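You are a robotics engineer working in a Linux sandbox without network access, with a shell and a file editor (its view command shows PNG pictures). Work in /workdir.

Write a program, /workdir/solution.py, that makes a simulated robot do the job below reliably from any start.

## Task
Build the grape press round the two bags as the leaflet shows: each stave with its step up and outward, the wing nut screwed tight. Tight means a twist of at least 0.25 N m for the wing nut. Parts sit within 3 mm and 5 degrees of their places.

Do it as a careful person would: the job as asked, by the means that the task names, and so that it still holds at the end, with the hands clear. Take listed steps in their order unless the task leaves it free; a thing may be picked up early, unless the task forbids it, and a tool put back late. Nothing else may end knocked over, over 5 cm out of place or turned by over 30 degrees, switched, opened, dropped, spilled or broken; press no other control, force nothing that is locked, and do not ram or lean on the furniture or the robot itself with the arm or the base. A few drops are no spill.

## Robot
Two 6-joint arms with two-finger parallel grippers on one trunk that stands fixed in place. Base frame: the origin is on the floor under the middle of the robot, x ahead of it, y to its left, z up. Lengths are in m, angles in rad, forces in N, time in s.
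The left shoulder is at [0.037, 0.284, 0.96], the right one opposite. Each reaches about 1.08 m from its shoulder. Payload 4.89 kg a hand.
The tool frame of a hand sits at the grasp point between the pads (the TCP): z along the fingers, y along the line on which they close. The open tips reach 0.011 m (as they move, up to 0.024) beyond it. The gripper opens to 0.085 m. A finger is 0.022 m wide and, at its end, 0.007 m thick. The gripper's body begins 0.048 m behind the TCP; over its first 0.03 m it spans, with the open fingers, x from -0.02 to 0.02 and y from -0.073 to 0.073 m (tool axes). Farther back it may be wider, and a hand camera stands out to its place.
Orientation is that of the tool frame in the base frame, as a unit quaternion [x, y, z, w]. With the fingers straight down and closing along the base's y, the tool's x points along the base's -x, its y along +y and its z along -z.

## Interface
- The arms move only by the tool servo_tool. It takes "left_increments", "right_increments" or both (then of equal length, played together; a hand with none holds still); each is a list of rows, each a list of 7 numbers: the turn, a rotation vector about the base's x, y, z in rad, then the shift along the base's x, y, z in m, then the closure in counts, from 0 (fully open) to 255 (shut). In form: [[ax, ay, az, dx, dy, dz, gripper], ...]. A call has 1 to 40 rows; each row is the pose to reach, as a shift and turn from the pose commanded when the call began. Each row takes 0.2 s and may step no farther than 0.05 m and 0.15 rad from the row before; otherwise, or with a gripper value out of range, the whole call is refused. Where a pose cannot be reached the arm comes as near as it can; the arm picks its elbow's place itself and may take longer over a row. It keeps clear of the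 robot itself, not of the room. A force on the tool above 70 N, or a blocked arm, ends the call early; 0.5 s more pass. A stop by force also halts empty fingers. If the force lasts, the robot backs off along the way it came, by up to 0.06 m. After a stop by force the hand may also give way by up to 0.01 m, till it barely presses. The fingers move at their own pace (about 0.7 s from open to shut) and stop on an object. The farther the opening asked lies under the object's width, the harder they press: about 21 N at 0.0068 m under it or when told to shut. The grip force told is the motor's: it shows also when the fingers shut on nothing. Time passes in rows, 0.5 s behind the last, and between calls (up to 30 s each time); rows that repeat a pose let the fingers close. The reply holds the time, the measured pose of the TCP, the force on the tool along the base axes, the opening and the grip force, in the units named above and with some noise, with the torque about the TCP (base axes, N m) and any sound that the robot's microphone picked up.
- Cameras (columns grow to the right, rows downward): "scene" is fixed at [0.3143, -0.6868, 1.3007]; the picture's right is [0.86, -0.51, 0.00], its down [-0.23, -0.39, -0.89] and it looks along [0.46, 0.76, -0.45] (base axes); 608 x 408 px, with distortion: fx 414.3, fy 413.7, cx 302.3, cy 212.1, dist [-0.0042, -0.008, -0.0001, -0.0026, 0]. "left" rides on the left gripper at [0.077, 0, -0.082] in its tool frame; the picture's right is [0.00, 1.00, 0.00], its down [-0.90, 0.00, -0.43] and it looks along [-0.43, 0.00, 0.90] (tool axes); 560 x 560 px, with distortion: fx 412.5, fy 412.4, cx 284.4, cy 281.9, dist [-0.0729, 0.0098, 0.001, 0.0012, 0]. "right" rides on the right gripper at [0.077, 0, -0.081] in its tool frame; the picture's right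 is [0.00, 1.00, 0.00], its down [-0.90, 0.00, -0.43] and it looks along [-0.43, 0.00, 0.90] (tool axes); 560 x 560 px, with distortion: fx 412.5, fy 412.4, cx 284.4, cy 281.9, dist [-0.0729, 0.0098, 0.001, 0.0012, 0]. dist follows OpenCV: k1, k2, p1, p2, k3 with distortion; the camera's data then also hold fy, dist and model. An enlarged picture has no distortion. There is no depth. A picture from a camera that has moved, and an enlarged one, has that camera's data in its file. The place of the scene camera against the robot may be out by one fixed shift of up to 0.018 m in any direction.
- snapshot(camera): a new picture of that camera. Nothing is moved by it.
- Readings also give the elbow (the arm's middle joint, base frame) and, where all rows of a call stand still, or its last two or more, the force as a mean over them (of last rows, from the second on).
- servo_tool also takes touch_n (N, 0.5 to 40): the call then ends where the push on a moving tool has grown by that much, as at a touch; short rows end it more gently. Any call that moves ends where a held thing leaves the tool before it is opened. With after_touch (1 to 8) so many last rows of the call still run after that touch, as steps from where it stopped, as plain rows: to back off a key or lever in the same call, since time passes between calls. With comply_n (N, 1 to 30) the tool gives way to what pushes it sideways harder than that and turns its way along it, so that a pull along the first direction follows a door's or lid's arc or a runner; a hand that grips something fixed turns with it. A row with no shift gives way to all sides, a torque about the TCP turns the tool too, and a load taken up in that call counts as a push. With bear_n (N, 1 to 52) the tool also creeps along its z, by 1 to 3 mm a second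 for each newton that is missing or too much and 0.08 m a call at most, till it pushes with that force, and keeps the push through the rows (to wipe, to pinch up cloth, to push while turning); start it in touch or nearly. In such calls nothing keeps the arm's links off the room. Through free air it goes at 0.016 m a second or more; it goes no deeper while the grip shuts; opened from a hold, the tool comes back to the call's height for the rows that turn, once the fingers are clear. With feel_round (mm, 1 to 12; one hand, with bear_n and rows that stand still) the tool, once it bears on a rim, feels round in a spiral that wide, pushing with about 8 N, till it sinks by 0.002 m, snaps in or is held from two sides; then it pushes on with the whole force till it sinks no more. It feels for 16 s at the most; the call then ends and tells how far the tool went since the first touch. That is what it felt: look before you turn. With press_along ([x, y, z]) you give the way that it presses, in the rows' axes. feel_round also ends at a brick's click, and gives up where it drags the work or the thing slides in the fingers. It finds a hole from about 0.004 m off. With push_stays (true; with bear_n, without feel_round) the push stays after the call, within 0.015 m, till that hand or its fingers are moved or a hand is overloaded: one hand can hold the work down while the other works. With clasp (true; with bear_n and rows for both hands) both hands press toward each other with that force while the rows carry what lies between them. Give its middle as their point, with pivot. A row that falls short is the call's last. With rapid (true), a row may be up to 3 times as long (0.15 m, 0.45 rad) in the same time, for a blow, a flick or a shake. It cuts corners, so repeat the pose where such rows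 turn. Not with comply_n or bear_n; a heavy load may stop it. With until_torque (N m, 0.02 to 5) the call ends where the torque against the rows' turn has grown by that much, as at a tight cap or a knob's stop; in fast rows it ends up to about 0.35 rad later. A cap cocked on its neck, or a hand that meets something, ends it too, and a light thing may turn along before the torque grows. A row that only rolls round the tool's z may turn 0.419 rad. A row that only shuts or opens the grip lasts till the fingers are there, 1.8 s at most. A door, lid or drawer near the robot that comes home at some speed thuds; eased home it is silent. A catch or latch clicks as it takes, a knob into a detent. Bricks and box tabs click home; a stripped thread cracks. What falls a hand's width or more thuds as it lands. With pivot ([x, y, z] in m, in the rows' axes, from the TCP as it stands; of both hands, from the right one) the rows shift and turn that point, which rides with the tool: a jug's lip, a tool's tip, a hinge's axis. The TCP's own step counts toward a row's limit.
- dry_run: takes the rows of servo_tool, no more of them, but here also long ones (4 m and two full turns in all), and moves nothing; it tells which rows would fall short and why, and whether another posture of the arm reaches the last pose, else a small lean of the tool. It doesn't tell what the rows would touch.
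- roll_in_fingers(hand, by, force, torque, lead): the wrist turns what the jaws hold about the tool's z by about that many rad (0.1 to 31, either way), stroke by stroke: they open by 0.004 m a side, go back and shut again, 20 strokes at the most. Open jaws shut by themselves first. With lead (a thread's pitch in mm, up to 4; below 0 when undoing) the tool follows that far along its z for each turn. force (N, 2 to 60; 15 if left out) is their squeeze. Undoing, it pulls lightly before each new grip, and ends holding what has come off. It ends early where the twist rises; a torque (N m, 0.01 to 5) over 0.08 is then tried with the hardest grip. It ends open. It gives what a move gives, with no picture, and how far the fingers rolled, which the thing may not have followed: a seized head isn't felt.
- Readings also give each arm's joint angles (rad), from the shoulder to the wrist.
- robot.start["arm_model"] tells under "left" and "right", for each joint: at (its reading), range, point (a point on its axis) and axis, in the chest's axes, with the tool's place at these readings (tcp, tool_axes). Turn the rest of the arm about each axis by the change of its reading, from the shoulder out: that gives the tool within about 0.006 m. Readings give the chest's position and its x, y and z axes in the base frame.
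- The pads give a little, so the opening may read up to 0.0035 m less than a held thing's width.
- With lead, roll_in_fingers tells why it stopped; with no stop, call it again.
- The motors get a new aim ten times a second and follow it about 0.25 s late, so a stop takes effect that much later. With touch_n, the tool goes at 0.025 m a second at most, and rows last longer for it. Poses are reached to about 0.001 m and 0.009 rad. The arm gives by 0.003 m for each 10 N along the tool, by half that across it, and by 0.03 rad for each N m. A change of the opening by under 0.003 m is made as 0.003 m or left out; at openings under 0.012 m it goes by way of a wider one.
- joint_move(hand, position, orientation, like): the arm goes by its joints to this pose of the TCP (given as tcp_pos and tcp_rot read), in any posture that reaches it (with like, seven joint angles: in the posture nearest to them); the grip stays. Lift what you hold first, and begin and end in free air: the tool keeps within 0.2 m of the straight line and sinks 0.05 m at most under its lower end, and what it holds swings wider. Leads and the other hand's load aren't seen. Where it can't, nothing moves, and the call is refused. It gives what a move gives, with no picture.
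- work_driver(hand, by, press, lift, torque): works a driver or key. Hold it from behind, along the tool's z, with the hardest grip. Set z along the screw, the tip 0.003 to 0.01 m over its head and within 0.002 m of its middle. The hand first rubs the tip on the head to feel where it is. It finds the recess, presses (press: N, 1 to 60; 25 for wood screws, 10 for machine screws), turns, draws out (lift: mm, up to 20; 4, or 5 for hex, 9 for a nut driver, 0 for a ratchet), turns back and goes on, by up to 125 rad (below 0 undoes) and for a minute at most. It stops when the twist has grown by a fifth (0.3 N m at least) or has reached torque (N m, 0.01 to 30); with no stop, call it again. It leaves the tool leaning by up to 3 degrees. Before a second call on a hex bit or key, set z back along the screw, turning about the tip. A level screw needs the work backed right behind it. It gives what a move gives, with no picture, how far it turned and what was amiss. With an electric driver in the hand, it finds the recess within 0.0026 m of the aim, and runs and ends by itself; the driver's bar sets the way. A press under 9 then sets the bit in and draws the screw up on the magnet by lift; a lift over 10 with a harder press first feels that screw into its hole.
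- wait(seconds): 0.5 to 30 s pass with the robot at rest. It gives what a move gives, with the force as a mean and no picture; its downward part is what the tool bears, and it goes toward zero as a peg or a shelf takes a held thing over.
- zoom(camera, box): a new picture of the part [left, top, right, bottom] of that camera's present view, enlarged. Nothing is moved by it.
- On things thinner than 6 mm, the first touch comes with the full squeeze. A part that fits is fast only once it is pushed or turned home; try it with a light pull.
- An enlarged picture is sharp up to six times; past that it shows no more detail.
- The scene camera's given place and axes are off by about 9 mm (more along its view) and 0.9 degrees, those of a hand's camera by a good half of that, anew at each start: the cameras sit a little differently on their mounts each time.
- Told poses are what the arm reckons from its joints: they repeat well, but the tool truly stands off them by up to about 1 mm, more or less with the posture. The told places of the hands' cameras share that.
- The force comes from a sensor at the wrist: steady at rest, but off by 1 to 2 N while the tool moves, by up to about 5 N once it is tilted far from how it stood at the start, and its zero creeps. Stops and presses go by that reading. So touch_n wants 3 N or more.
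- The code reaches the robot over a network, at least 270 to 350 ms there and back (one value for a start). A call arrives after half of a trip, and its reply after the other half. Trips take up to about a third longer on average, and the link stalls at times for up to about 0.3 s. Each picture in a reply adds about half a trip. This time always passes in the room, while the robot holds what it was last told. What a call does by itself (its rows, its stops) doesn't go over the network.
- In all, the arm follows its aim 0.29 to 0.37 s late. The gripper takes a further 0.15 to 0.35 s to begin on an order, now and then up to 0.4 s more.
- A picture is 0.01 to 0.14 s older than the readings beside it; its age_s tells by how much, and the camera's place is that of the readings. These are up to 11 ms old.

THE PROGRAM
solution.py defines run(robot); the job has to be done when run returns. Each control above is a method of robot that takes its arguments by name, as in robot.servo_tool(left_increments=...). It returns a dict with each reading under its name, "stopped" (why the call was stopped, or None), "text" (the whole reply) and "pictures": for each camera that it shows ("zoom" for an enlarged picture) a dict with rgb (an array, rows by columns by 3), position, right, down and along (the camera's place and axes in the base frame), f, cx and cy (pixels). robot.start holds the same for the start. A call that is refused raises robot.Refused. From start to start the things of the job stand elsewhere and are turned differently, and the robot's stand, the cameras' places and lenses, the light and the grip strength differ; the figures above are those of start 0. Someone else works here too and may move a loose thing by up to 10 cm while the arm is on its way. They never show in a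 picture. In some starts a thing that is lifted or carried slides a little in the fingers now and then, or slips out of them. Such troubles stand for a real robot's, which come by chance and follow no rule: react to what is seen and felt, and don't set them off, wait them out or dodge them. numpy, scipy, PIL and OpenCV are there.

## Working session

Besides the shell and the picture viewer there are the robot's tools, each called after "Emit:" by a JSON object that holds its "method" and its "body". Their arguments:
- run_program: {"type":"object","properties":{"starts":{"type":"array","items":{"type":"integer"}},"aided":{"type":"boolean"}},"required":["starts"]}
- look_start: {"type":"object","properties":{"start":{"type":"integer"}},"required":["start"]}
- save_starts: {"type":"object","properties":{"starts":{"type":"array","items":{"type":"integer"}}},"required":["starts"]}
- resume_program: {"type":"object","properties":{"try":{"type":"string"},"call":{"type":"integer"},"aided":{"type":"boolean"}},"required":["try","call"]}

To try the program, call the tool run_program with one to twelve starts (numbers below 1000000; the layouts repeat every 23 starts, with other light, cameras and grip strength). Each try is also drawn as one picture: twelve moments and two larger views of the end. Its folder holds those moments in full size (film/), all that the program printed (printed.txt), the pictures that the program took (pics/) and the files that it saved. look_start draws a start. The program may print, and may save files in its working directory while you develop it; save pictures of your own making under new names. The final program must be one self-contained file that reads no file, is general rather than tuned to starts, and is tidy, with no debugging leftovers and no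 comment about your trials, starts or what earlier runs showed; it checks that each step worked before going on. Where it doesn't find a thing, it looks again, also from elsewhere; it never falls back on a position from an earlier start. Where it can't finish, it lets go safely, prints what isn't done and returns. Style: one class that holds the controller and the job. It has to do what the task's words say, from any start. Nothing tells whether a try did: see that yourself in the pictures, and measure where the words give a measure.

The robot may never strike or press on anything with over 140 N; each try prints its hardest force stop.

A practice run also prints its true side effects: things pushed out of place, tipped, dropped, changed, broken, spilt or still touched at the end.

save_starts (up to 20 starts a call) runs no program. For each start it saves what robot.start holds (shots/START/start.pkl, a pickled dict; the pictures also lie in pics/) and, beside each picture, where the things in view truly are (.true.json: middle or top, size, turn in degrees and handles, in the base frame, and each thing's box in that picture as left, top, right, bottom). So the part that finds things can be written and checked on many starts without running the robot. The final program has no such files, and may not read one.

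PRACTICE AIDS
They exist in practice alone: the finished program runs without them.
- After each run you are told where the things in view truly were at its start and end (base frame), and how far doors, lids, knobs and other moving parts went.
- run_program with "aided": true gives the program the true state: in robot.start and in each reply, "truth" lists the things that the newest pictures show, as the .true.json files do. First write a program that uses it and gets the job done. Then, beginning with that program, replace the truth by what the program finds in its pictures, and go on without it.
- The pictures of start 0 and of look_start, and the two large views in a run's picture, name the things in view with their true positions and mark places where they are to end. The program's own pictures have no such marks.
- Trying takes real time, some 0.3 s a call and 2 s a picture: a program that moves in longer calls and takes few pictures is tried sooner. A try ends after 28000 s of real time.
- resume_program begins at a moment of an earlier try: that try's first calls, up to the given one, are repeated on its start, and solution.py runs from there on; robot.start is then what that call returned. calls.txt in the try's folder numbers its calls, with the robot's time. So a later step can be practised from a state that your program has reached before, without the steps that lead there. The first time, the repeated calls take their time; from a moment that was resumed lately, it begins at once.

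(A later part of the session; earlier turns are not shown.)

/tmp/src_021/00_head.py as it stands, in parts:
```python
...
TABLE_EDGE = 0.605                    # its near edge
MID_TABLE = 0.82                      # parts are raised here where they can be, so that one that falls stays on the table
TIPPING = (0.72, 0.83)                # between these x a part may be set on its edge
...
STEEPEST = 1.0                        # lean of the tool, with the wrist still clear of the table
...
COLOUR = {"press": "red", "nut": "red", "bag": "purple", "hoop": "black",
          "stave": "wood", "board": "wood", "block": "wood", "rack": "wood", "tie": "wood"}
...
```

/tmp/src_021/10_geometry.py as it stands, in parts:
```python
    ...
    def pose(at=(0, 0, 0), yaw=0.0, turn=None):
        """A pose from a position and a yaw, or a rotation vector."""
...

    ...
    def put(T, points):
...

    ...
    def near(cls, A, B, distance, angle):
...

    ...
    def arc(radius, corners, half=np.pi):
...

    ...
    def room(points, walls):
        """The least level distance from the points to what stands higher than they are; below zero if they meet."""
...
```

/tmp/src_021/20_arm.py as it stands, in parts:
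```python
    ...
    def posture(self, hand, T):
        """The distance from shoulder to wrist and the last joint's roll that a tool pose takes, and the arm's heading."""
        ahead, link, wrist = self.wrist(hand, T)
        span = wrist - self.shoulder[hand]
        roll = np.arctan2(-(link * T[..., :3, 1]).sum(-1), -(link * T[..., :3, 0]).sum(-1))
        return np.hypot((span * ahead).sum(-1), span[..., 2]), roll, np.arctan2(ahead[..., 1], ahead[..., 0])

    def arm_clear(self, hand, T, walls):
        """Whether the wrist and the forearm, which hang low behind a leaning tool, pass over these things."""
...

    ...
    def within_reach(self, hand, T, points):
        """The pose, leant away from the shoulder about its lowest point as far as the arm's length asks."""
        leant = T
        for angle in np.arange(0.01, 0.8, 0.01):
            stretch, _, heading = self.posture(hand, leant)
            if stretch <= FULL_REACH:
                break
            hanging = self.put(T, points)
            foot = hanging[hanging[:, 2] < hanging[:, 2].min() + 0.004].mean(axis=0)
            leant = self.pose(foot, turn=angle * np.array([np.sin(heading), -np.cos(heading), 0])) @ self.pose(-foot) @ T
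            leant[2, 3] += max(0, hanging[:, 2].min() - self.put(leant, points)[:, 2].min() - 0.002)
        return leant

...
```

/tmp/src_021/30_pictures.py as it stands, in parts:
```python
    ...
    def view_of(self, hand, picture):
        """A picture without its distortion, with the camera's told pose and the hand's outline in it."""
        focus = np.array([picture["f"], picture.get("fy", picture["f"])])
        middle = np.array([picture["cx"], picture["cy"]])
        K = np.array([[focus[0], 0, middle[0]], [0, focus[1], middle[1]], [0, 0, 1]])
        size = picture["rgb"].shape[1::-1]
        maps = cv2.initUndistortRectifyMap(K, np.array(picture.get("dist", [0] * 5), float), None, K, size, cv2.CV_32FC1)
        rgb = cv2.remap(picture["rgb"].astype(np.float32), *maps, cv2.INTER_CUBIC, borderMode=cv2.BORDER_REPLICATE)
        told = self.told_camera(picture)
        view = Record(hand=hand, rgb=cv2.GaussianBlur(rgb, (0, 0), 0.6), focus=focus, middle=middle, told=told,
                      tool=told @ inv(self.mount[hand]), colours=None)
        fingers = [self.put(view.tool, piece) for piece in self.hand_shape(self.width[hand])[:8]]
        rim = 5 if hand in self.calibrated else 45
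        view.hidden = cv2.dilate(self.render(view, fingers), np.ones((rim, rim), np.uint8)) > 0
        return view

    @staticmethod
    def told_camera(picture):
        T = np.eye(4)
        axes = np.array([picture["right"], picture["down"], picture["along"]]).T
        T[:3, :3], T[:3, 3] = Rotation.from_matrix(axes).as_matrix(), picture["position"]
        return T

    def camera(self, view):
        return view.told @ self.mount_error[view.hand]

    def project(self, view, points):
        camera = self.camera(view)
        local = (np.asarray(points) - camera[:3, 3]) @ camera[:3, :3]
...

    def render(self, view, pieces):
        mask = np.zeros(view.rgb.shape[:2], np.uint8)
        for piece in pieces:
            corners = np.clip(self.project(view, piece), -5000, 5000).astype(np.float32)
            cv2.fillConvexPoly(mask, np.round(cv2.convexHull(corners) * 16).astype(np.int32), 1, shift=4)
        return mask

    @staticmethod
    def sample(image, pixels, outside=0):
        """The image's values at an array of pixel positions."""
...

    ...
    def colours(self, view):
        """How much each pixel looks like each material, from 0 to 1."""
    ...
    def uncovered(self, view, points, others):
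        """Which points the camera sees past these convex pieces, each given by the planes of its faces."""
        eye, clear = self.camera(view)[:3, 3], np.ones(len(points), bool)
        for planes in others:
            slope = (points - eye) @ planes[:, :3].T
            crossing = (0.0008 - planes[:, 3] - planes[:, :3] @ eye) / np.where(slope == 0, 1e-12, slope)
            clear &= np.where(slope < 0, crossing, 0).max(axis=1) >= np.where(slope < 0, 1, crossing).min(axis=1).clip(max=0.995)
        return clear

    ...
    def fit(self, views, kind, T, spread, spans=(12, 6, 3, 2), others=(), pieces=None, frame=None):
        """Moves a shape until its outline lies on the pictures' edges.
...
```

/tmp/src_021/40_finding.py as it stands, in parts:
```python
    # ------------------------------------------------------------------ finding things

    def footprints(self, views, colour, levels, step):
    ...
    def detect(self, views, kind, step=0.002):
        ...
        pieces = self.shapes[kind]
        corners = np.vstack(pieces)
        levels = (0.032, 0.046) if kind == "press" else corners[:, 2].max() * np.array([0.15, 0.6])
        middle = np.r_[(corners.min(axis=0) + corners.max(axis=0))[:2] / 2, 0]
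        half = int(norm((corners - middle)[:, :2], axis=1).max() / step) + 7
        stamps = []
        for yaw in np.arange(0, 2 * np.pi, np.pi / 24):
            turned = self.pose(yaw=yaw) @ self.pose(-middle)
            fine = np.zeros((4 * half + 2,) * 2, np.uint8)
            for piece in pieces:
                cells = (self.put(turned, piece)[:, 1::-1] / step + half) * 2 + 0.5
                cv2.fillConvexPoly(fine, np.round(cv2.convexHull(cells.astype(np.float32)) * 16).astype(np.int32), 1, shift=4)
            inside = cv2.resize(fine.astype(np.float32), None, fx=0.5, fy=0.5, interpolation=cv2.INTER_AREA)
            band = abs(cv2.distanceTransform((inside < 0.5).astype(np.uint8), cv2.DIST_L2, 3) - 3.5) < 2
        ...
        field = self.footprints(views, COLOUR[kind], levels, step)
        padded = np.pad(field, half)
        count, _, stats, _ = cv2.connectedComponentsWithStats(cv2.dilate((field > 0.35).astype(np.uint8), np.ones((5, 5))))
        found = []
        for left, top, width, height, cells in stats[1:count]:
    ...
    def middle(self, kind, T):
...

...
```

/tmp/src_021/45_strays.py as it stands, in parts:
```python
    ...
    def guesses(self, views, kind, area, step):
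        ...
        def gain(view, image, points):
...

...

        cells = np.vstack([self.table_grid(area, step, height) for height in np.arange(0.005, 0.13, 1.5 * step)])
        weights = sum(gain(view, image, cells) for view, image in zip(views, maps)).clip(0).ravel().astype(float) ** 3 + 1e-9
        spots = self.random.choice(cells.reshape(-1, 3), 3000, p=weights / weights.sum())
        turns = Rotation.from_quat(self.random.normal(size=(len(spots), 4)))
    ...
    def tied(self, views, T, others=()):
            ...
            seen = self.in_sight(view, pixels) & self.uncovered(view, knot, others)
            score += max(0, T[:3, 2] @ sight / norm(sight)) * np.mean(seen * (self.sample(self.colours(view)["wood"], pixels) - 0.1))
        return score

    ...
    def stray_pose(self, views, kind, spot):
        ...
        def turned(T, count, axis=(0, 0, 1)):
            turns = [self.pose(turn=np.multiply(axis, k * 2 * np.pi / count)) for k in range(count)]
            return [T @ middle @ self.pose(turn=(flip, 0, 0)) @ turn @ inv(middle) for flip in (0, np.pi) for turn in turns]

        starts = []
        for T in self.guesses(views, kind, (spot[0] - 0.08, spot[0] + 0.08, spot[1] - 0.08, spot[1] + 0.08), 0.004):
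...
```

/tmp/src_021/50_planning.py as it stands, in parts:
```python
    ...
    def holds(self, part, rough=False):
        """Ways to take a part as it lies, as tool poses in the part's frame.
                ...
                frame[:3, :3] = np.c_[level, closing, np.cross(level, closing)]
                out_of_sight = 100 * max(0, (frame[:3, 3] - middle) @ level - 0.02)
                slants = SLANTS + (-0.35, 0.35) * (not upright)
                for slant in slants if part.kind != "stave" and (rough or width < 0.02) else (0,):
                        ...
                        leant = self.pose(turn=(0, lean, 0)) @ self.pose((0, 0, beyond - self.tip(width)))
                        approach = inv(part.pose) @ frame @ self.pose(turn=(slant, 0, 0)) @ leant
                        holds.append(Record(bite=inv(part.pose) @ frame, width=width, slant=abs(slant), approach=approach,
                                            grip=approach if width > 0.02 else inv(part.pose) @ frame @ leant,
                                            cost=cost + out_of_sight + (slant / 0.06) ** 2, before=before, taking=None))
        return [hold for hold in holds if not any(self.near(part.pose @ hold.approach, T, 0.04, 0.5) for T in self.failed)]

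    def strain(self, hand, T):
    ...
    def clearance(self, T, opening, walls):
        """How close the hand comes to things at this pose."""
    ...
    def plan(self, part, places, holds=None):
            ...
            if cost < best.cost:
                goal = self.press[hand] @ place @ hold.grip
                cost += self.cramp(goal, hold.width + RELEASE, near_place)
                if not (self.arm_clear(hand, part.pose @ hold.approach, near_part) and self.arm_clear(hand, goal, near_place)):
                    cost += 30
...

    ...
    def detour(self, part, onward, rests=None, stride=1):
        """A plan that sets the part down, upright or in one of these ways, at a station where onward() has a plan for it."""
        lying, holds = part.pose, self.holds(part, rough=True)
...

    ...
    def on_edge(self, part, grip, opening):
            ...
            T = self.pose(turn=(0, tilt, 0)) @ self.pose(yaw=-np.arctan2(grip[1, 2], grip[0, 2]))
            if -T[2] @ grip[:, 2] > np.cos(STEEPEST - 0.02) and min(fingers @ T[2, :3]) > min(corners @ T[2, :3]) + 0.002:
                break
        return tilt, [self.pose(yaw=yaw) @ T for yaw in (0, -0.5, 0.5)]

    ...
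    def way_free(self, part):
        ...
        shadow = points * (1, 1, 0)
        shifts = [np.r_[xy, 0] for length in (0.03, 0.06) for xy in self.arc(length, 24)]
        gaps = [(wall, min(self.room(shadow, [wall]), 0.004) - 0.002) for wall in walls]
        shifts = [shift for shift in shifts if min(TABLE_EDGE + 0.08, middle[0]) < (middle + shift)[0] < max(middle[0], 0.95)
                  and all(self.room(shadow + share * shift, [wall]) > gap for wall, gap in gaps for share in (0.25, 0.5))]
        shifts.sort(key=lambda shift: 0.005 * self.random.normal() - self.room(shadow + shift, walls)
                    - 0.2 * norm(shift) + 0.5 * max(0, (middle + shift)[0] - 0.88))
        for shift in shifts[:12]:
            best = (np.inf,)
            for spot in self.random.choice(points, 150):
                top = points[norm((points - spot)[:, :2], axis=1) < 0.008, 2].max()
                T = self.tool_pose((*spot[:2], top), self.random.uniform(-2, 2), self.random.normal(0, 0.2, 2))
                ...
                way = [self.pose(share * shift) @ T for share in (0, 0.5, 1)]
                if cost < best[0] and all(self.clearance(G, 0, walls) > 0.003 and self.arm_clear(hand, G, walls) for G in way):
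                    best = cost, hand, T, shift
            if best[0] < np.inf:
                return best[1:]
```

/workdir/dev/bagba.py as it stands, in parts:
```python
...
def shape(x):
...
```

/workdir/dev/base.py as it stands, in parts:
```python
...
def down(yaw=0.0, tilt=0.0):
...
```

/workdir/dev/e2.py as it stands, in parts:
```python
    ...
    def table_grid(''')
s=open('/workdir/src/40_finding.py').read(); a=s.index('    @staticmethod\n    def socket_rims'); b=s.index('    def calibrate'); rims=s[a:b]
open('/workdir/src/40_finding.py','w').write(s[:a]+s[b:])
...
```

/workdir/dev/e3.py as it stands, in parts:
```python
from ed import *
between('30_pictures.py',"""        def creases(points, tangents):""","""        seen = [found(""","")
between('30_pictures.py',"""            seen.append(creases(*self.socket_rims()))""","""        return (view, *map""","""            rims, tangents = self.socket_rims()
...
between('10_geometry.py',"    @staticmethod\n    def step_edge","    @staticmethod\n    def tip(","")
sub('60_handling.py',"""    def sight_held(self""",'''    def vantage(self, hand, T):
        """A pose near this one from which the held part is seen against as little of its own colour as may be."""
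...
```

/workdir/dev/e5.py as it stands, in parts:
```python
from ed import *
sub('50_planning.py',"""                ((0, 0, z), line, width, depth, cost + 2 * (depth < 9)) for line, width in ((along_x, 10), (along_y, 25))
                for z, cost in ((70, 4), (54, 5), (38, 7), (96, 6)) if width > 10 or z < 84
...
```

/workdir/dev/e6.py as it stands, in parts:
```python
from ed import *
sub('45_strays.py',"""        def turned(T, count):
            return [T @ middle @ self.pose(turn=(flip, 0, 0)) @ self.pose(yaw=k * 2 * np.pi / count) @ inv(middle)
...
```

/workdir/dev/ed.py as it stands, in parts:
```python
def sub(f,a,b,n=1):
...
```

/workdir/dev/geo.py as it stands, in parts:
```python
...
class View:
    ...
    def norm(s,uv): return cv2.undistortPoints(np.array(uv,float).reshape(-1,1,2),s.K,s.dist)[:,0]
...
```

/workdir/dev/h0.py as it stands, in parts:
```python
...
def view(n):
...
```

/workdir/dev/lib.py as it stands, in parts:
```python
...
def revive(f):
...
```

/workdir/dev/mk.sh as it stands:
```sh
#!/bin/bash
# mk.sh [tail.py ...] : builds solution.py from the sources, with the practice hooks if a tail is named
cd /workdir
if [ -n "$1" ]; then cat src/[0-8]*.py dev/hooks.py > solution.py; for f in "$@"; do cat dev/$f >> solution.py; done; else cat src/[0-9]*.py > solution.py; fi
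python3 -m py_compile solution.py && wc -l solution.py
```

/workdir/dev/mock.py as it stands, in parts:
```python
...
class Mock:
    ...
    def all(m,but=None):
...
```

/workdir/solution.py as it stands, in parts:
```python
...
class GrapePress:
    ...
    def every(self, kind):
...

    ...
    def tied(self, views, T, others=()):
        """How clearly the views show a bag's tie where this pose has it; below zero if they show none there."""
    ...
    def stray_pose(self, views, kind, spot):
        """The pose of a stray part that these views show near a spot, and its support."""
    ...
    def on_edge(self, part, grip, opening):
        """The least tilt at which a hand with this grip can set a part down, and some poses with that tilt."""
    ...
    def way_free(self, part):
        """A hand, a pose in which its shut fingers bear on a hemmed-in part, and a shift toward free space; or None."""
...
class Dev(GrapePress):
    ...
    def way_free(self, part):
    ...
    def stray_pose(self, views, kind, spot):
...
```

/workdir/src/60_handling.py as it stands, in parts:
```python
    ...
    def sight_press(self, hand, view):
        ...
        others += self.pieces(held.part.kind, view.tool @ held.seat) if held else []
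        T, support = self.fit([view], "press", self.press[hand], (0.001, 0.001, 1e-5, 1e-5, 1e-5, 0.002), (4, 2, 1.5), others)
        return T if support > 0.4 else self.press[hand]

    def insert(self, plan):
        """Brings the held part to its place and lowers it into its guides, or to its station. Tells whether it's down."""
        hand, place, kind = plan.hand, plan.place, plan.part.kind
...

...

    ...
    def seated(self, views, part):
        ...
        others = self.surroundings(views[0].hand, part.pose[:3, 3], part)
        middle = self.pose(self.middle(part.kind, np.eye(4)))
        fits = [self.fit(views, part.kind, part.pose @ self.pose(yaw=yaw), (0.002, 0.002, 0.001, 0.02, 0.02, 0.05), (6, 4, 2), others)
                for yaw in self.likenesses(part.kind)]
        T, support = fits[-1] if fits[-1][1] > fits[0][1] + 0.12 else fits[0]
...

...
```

```bash
cd /workdir/dev; cat > /tmp/e.py <<'E'
from ed import *
sub('00_head.py','# parts are raised here where they can be, so that one that falls stays on the table','# parts are raised here if they can be, so one that falls stays on the table')
sub('20_arm.py','"""The distance from shoulder to wrist and the last joint\'s roll that a tool pose takes, and the arm\'s heading."""','"""For a tool pose: the distance from shoulder to wrist, the last joint\'s roll and the arm\'s heading."""')
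sub('20_arm.py','''            leant = self.pose(foot, turn=angle * np.array([np.sin(heading), -np.cos(heading), 0])) @ self.pose(-foot) @ T
''','''            axis = np.array([np.sin(heading), -np.cos(heading), 0])
            leant = self.pose(foot, turn=angle * axis) @ self.pose(-foot) @ T
''')
sub('30_pictures.py','''        size = picture["rgb"].shape[1::-1]
        maps = cv2.initUndistortRectifyMap(K, np.array(picture.get("dist", [0] * 5), float), None, K, size, cv2.CV_32FC1)
''','''        size, distortion = picture["rgb"].shape[1::-1], np.array(picture.get("dist", [0] * 5), float)
        maps = cv2.initUndistortRectifyMap(K, distortion, None, K, size, cv2.CV_32FC1)
''')
sub('30_pictures.py','''            clear &= np.where(slope < 0, crossing, 0).max(axis=1) >= np.where(slope < 0, 1, crossing).min(axis=1).clip(max=0.995)
''','''            enters, leaves = np.where(slope < 0, crossing, 0).max(axis=1), np.where(slope < 0, 1, crossing).min(axis=1)
            clear &= enters >= leaves.clip(max=0.995)
''')
sub('30_pictures.py','''    def render(self, view, pieces):
        mask = np.zeros(view.rgb.shape[:2], np.uint8)
        for piece in pieces:
            corners = np.clip(self.project(view, piece), -5000, 5000).astype(np.float32)
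            cv2.fillConvexPoly(mask, np.round(cv2.convexHull(corners) * 16).astype(np.int32), 1, shift=4)
        return mask
''','''    @staticmethod
    def paint(size, patches):
        """A mask that covers the convex hull of each set of pixel positions."""
        mask = np.zeros(size, np.uint8)
        for corners in patches:
            hull = cv2.convexHull(np.clip(corners, -5000, 5000).astype(np.float32))
            cv2.fillConvexPoly(mask, np.round(hull * 16).astype(np.int32), 1, shift=4)
        return mask

    def render(self, view, pieces):
        return self.paint(view.rgb.shape[:2], [self.project(view, piece) for piece in pieces])
''')
sub('40_finding.py','''            fine = np.zeros((4 * half + 2,) * 2, np.uint8)
            for piece in pieces:
                cells = (self.put(turned, piece)[:, 1::-1] / step + half) * 2 + 0.5
                cv2.fillConvexPoly(fine, np.round(cv2.convexHull(cells.astype(np.float32)) * 16).astype(np.int32), 1, shift=4)
''','''            fine = self.paint((4 * half + 2,) * 2,
                              [(self.put(turned, piece)[:, 1::-1] / step + half) * 2 + 0.5 for piece in pieces])
''')
sub('40_finding.py','''        padded = np.pad(field, half)
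        count, _, stats, _ = cv2.connectedComponentsWithStats(cv2.dilate((field > 0.35).astype(np.uint8), np.ones((5, 5))))
''','''        padded, patches = np.pad(field, half), cv2.dilate((field > 0.35).astype(np.uint8), np.ones((5, 5)))
        count, _, stats, _ = cv2.connectedComponentsWithStats(patches)
''')
sub('40_finding.py','    # ------------------------------------------------------------------ finding things','\n    # ------------------------------------------------------------------ finding things')
sub('45_strays.py','''        weights = sum(gain(view, image, cells) for view, image in zip(views, maps)).clip(0).ravel().astype(float) ** 3 + 1e-9
''','''        promise = sum(gain(view, image, cells) for view, image in zip(views, maps))
        weights = promise.clip(0).ravel().astype(float) ** 3 + 1e-9
''')
sub('45_strays.py','''            score += max(0, T[:3, 2] @ sight / norm(sight)) * np.mean(seen * (self.sample(self.colours(view)["wood"], pixels) - 0.1))
''','''            tan = self.sample(self.colours(view)[COLOUR["tie"]], pixels)
            score += max(0, T[:3, 2] @ sight / norm(sight)) * np.mean(seen * (tan - 0.1))
''')
sub('45_strays.py','''            return [T @ middle @ self.pose(turn=(flip, 0, 0)) @ turn @ inv(middle) for flip in (0, np.pi) for turn in turns]
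''','''            return [T @ middle @ self.pose(turn=(flip, 0, 0)) @ turn @ inv(middle)
                    for flip in (0, np.pi) for turn in turns]
''')
sub('50_planning.py','''                        holds.append(Record(bite=inv(part.pose) @ frame, width=width, slant=abs(slant), approach=approach,
                                            grip=approach if width > 0.02 else inv(part.pose) @ frame @ leant,
                                            cost=cost + out_of_sight + (slant / 0.06) ** 2, before=before, taking=None))
        return [hold for hold in holds if not any(self.near(part.pose @ hold.approach, T, 0.04, 0.5) for T in self.failed)]
''','''                        holds.append(Record(bite=bite, width=width, slant=abs(slant), approach=approach,
                                            grip=approach if width > 0.02 else bite @ leant,
                                            cost=cost + out_of_sight + (slant / 0.06) ** 2, before=before, taking=None))
        return [hold for hold in holds
                if not any(self.near(part.pose @ hold.approach, T, 0.04, 0.5) for T in self.failed)]
''')
sub('50_planning.py','''                        approach = inv(part.pose) @ frame @ self.pose(turn=(slant, 0, 0)) @ leant
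''','''                        approach = bite @ self.pose(turn=(slant, 0, 0)) @ leant
''')
sub('50_planning.py','''                out_of_sight = 100 * max(0, (frame[:3, 3] - middle) @ level - 0.02)
''','''                bite, out_of_sight = inv(part.pose) @ frame, 100 * max(0, (frame[:3, 3] - middle) @ level - 0.02)
''')
sub('50_planning.py','''                goal = self.press[hand] @ place @ hold.grip
''','''                start, goal = part.pose @ hold.approach, self.press[hand] @ place @ hold.grip
''')
sub('50_planning.py','''if not (self.arm_clear(hand, part.pose @ hold.approach, near_part) and self.arm_clear(hand, goal, near_place)):''','''if not (self.arm_clear(hand, start, near_part) and self.arm_clear(hand, goal, near_place)):''')
sub('50_planning.py','"""A plan that sets the part down, upright or in one of these ways, at a station where onward() has a plan for it."""','"""A plan that sets the part down, upright or in one of these ways, where onward() has a plan for it."""')
sub('50_planning.py','''            if -T[2] @ grip[:, 2] > np.cos(STEEPEST - 0.02) and min(fingers @ T[2, :3]) > min(corners @ T[2, :3]) + 0.002:
''','''            up = T[2, :3]
            if -up @ grip[:3, 2] > np.cos(STEEPEST - 0.02) and min(fingers @ up) > min(corners @ up) + 0.002:
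''')
sub('50_planning.py','''        shifts = [np.r_[xy, 0] for length in (0.03, 0.06) for xy in self.arc(length, 24)]
        gaps = [(wall, min(self.room(shadow, [wall]), 0.004) - 0.002) for wall in walls]
        shifts = [shift for shift in shifts if min(TABLE_EDGE + 0.08, middle[0]) < (middle + shift)[0] < max(middle[0], 0.95)
                  and all(self.room(shadow + share * shift, [wall]) > gap for wall, gap in gaps for share in (0.25, 0.5))]
''','''        gaps = [(wall, min(self.room(shadow, [wall]), 0.004) - 0.002) for wall in walls]

        def slides(shift):
            on_table = min(TABLE_EDGE + 0.08, middle[0]) < (middle + shift)[0] < max(middle[0], 0.95)
            return on_table and all(self.room(shadow + share * shift, [wall]) > gap
                                    for wall, gap in gaps for share in (0.25, 0.5))

        shifts = list(filter(slides, (np.r_[xy, 0] for length in (0.03, 0.06) for xy in self.arc(length, 24))))
''')
sub('50_planning.py','''                if cost < best[0] and all(self.clearance(G, 0, walls) > 0.003 and self.arm_clear(hand, G, walls) for G in way):
''','''                if cost < best[0] and all(self.clearance(G, 0, walls) > 0.003 and self.arm_clear(hand, G, walls)
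                                          for G in way):
''')
sub('60_handling.py','''        T, support = self.fit([view], "press", self.press[hand], (0.001, 0.001, 1e-5, 1e-5, 1e-5, 0.002), (4, 2, 1.5), others)
''','''        spread = (0.001, 0.001, 1e-5, 1e-5, 1e-5, 0.002)
        T, support = self.fit([view], "press", self.press[hand], spread, (4, 2, 1.5), others)
''')
sub('60_handling.py','"""Brings the held part to its place and lowers it into its guides, or to its station. Tells whether it\'s down."""','"""Lowers the held part into its guides in the press, or onto its station. Tells whether it\'s down."""')
sub('60_handling.py','''        middle = self.pose(self.middle(part.kind, np.eye(4)))
        fits = [self.fit(views, part.kind, part.pose @ self.pose(yaw=yaw), (0.002, 0.002, 0.001, 0.02, 0.02, 0.05), (6, 4, 2), others)
''','''        middle, spread = self.pose(self.middle(part.kind, np.eye(4))), (0.002, 0.002, 0.001, 0.02, 0.02, 0.05)
        fits = [self.fit(views, part.kind, part.pose @ self.pose(yaw=yaw), spread, (6, 4, 2), others)
''')
E
PYTHONPATH=. python3 /tmp/e.py; cd ..; awk 'length>120{print FILENAME":"FNR": "length": "$0}' src/*.py
cd dev; (OMP_NUM_THREADS=1 timeout 500 python3 mock.py 4 > /tmp/m4.txt 2>&1 &  OMP_NUM_THREADS=1 timeout 500 python3 mock.py 8 > /tmp/m8.txt 2>&1; wait); tail -n 3 /tmp/m4.txt; tail -n 3 /tmp/m8.txt
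```

```text
The press is built and the wing nut is tight.
start 4 sim 822 s calls 349 real 110 s in press 19
The press is built and the wing nut is tight.
start 8 sim 824 s calls 339 real 99 s in press 19
```

```bash
cd /workdir/dev; cat > /tmp/eq.py <<'E'
import lib,glob,numpy as np
from lib import *
old={}; exec(compile(''.join(open(f).read() for f in sorted(glob.glob('/tmp/src_021/[0-9]*.py'))),'old','exec'),old)
def pair(f):
    g,v=revive(f); h,w=revive(f); h.__class__=old['GrapePress']; return g,h,v,w
g,h,_,_=pair(sorted(glob.glob('/workdir/runs/021_start117/s*.pkl'))[0])
for a,b in zip(g.things,h.things):
    if a.kind in('bag','board','nut','block','hoop'):
        x,y=g.way_free(a),h.way_free(b)
        print(a.kind,(x is None and y is None) or (x[0]==y[0] and np.allclose(x[1],y[1]) and np.allclose(x[2],y[2])),end=' ')
        A,B=g.holds(a,True),h.holds(b,True)
        print(len(A)==len(B) and all(np.allclose(p.grip,q.grip) and np.allclose(p.approach,q.approach) and p.cost==q.cost for p,q in zip(A,B)),
              all(g.on_edge(a,p.grip,0.05)[0]==h.on_edge(b,p.grip,0.05)[0] for p in A[::40]))
vs=[pair('/workdir/runs/021_start117/v%03d.pkl'%n) for n in (121,123,125,127,129)]
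g,h=vs[0][:2]; spot=np.array([.706,-.081,.745])
x=g.stray_pose([v[2] for v in vs],'stave',spot); y=h.stray_pose([v[3] for v in vs],'stave',spot); print(x[1],y[1],np.allclose(x[0],y[0]))
bag=g.every('bag')[0].pose; print(g.tied([v[2] for v in vs],bag),h.tied([v[3] for v in vs],bag))
E
OMP_NUM_THREADS=1 PYTHONPATH=. python3 /tmp/eq.py; cd ..; dev/mk.sh; cp -r src keep/src_022; cp solution.py keep/final_022.py; grep -nE "print|open\(|pickle|import|truth" solution.py; grep -n "#" solution.py | sed -n '18,60p' | cut -c1-150
```

```text
1638 solution.py
7:from itertools import takewhile
8:from types import SimpleNamespace as Record
10:import cv2
11:import numpy as np
12:from numpy.linalg import inv, norm
13:from scipy.optimize import least_squares, linear_sum_assignment
14:from scipy.spatial import ConvexHull
15:from scipy.spatial.transform import Rotation
576:    def footprints(self, views, colour, levels, step):
601:        field = self.footprints(views, COLOUR[kind], levels, step)
1625:            print("The robot refused a move:", refusal)
1634:        print("The press is built and the wing nut is tight." if tight else "Not done: " + ", ".join(left))
50:SURE = 0.6                            # the share of an outline that must lie on edges for a thing to count as seen
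51:TRIES = 20                            # at getting one part to its place
52:SEARCHES = 3                          # of the whole table for a part that isn't to be seen
53:SHIFTS = (0, 0.04, -0.04)             # of the viewpoints, from one look at the table to the next
54:SEARCH = np.array([(0, 0), (0, 0), (1, 0), (-1, 0), (0, 1), (0, -1), (2, 0), (-2, 0)])   # tries at a hole
60:         "block": SPINDLE_TOP, "nut": SPINDLE_TOP}      # where a part's foot meets its guides
71:        self.opening = dict.fromkeys(HANDS, OPEN)           # as ordered
72:        self.held = dict.fromkeys(HANDS)                    # the part in a hand, and its pose in the tool frame
81:        self.failed = []                                    # tool poses at which a fallen part couldn't be had
82:        self.futile = []                                    # plans that came to nothing at the present step
83:        self.press = {}                                     # its pose as each arm reckons it
84:        self.things = []                                    # all else on the table
86:    # ------------------------------------------------------------------ geometry
219:    # ------------------------------------------------------------------ the arms
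371:    # ------------------------------------------------------------------ pictures
462:    # ------------------------------------------------------------------ fitting shapes to pictures
574:    # ------------------------------------------------------------------ finding things
781:    # ------------------------------------------------------------------ finding what has fallen
955:    # ------------------------------------------------------------------ planning grips
1225:    # ------------------------------------------------------------------ taking and setting down
1299:        # The pads centre the part and bring it in line; along them it stays as it was.
1447:    # ------------------------------------------------------------------ the wing nut
1505:    # ------------------------------------------------------------------ the job
Traceback (most recent call last):
  File "/tmp/eq.py", line 1, in <module>
    import lib,glob,numpy as np
  File "/workdir/dev/lib.py", line 1, in <module>
    import glob,pickle,numpy as np,cv2,sys,os
ModuleNotFoundError: No module named 'cv2'
```

```bash
cd /workdir/dev; OMP_NUM_THREADS=1 PYTHONPATH=.:$PYTHONPATH python3 /tmp/eq.py
```

```text
board True True True
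board True True True
block True True True
bag True True True
bag True True True
hoop True True True
nut True True True
0.9621210237226929 0.9621210237226929 True
1.2834478174898711 1.2834478174898711
```

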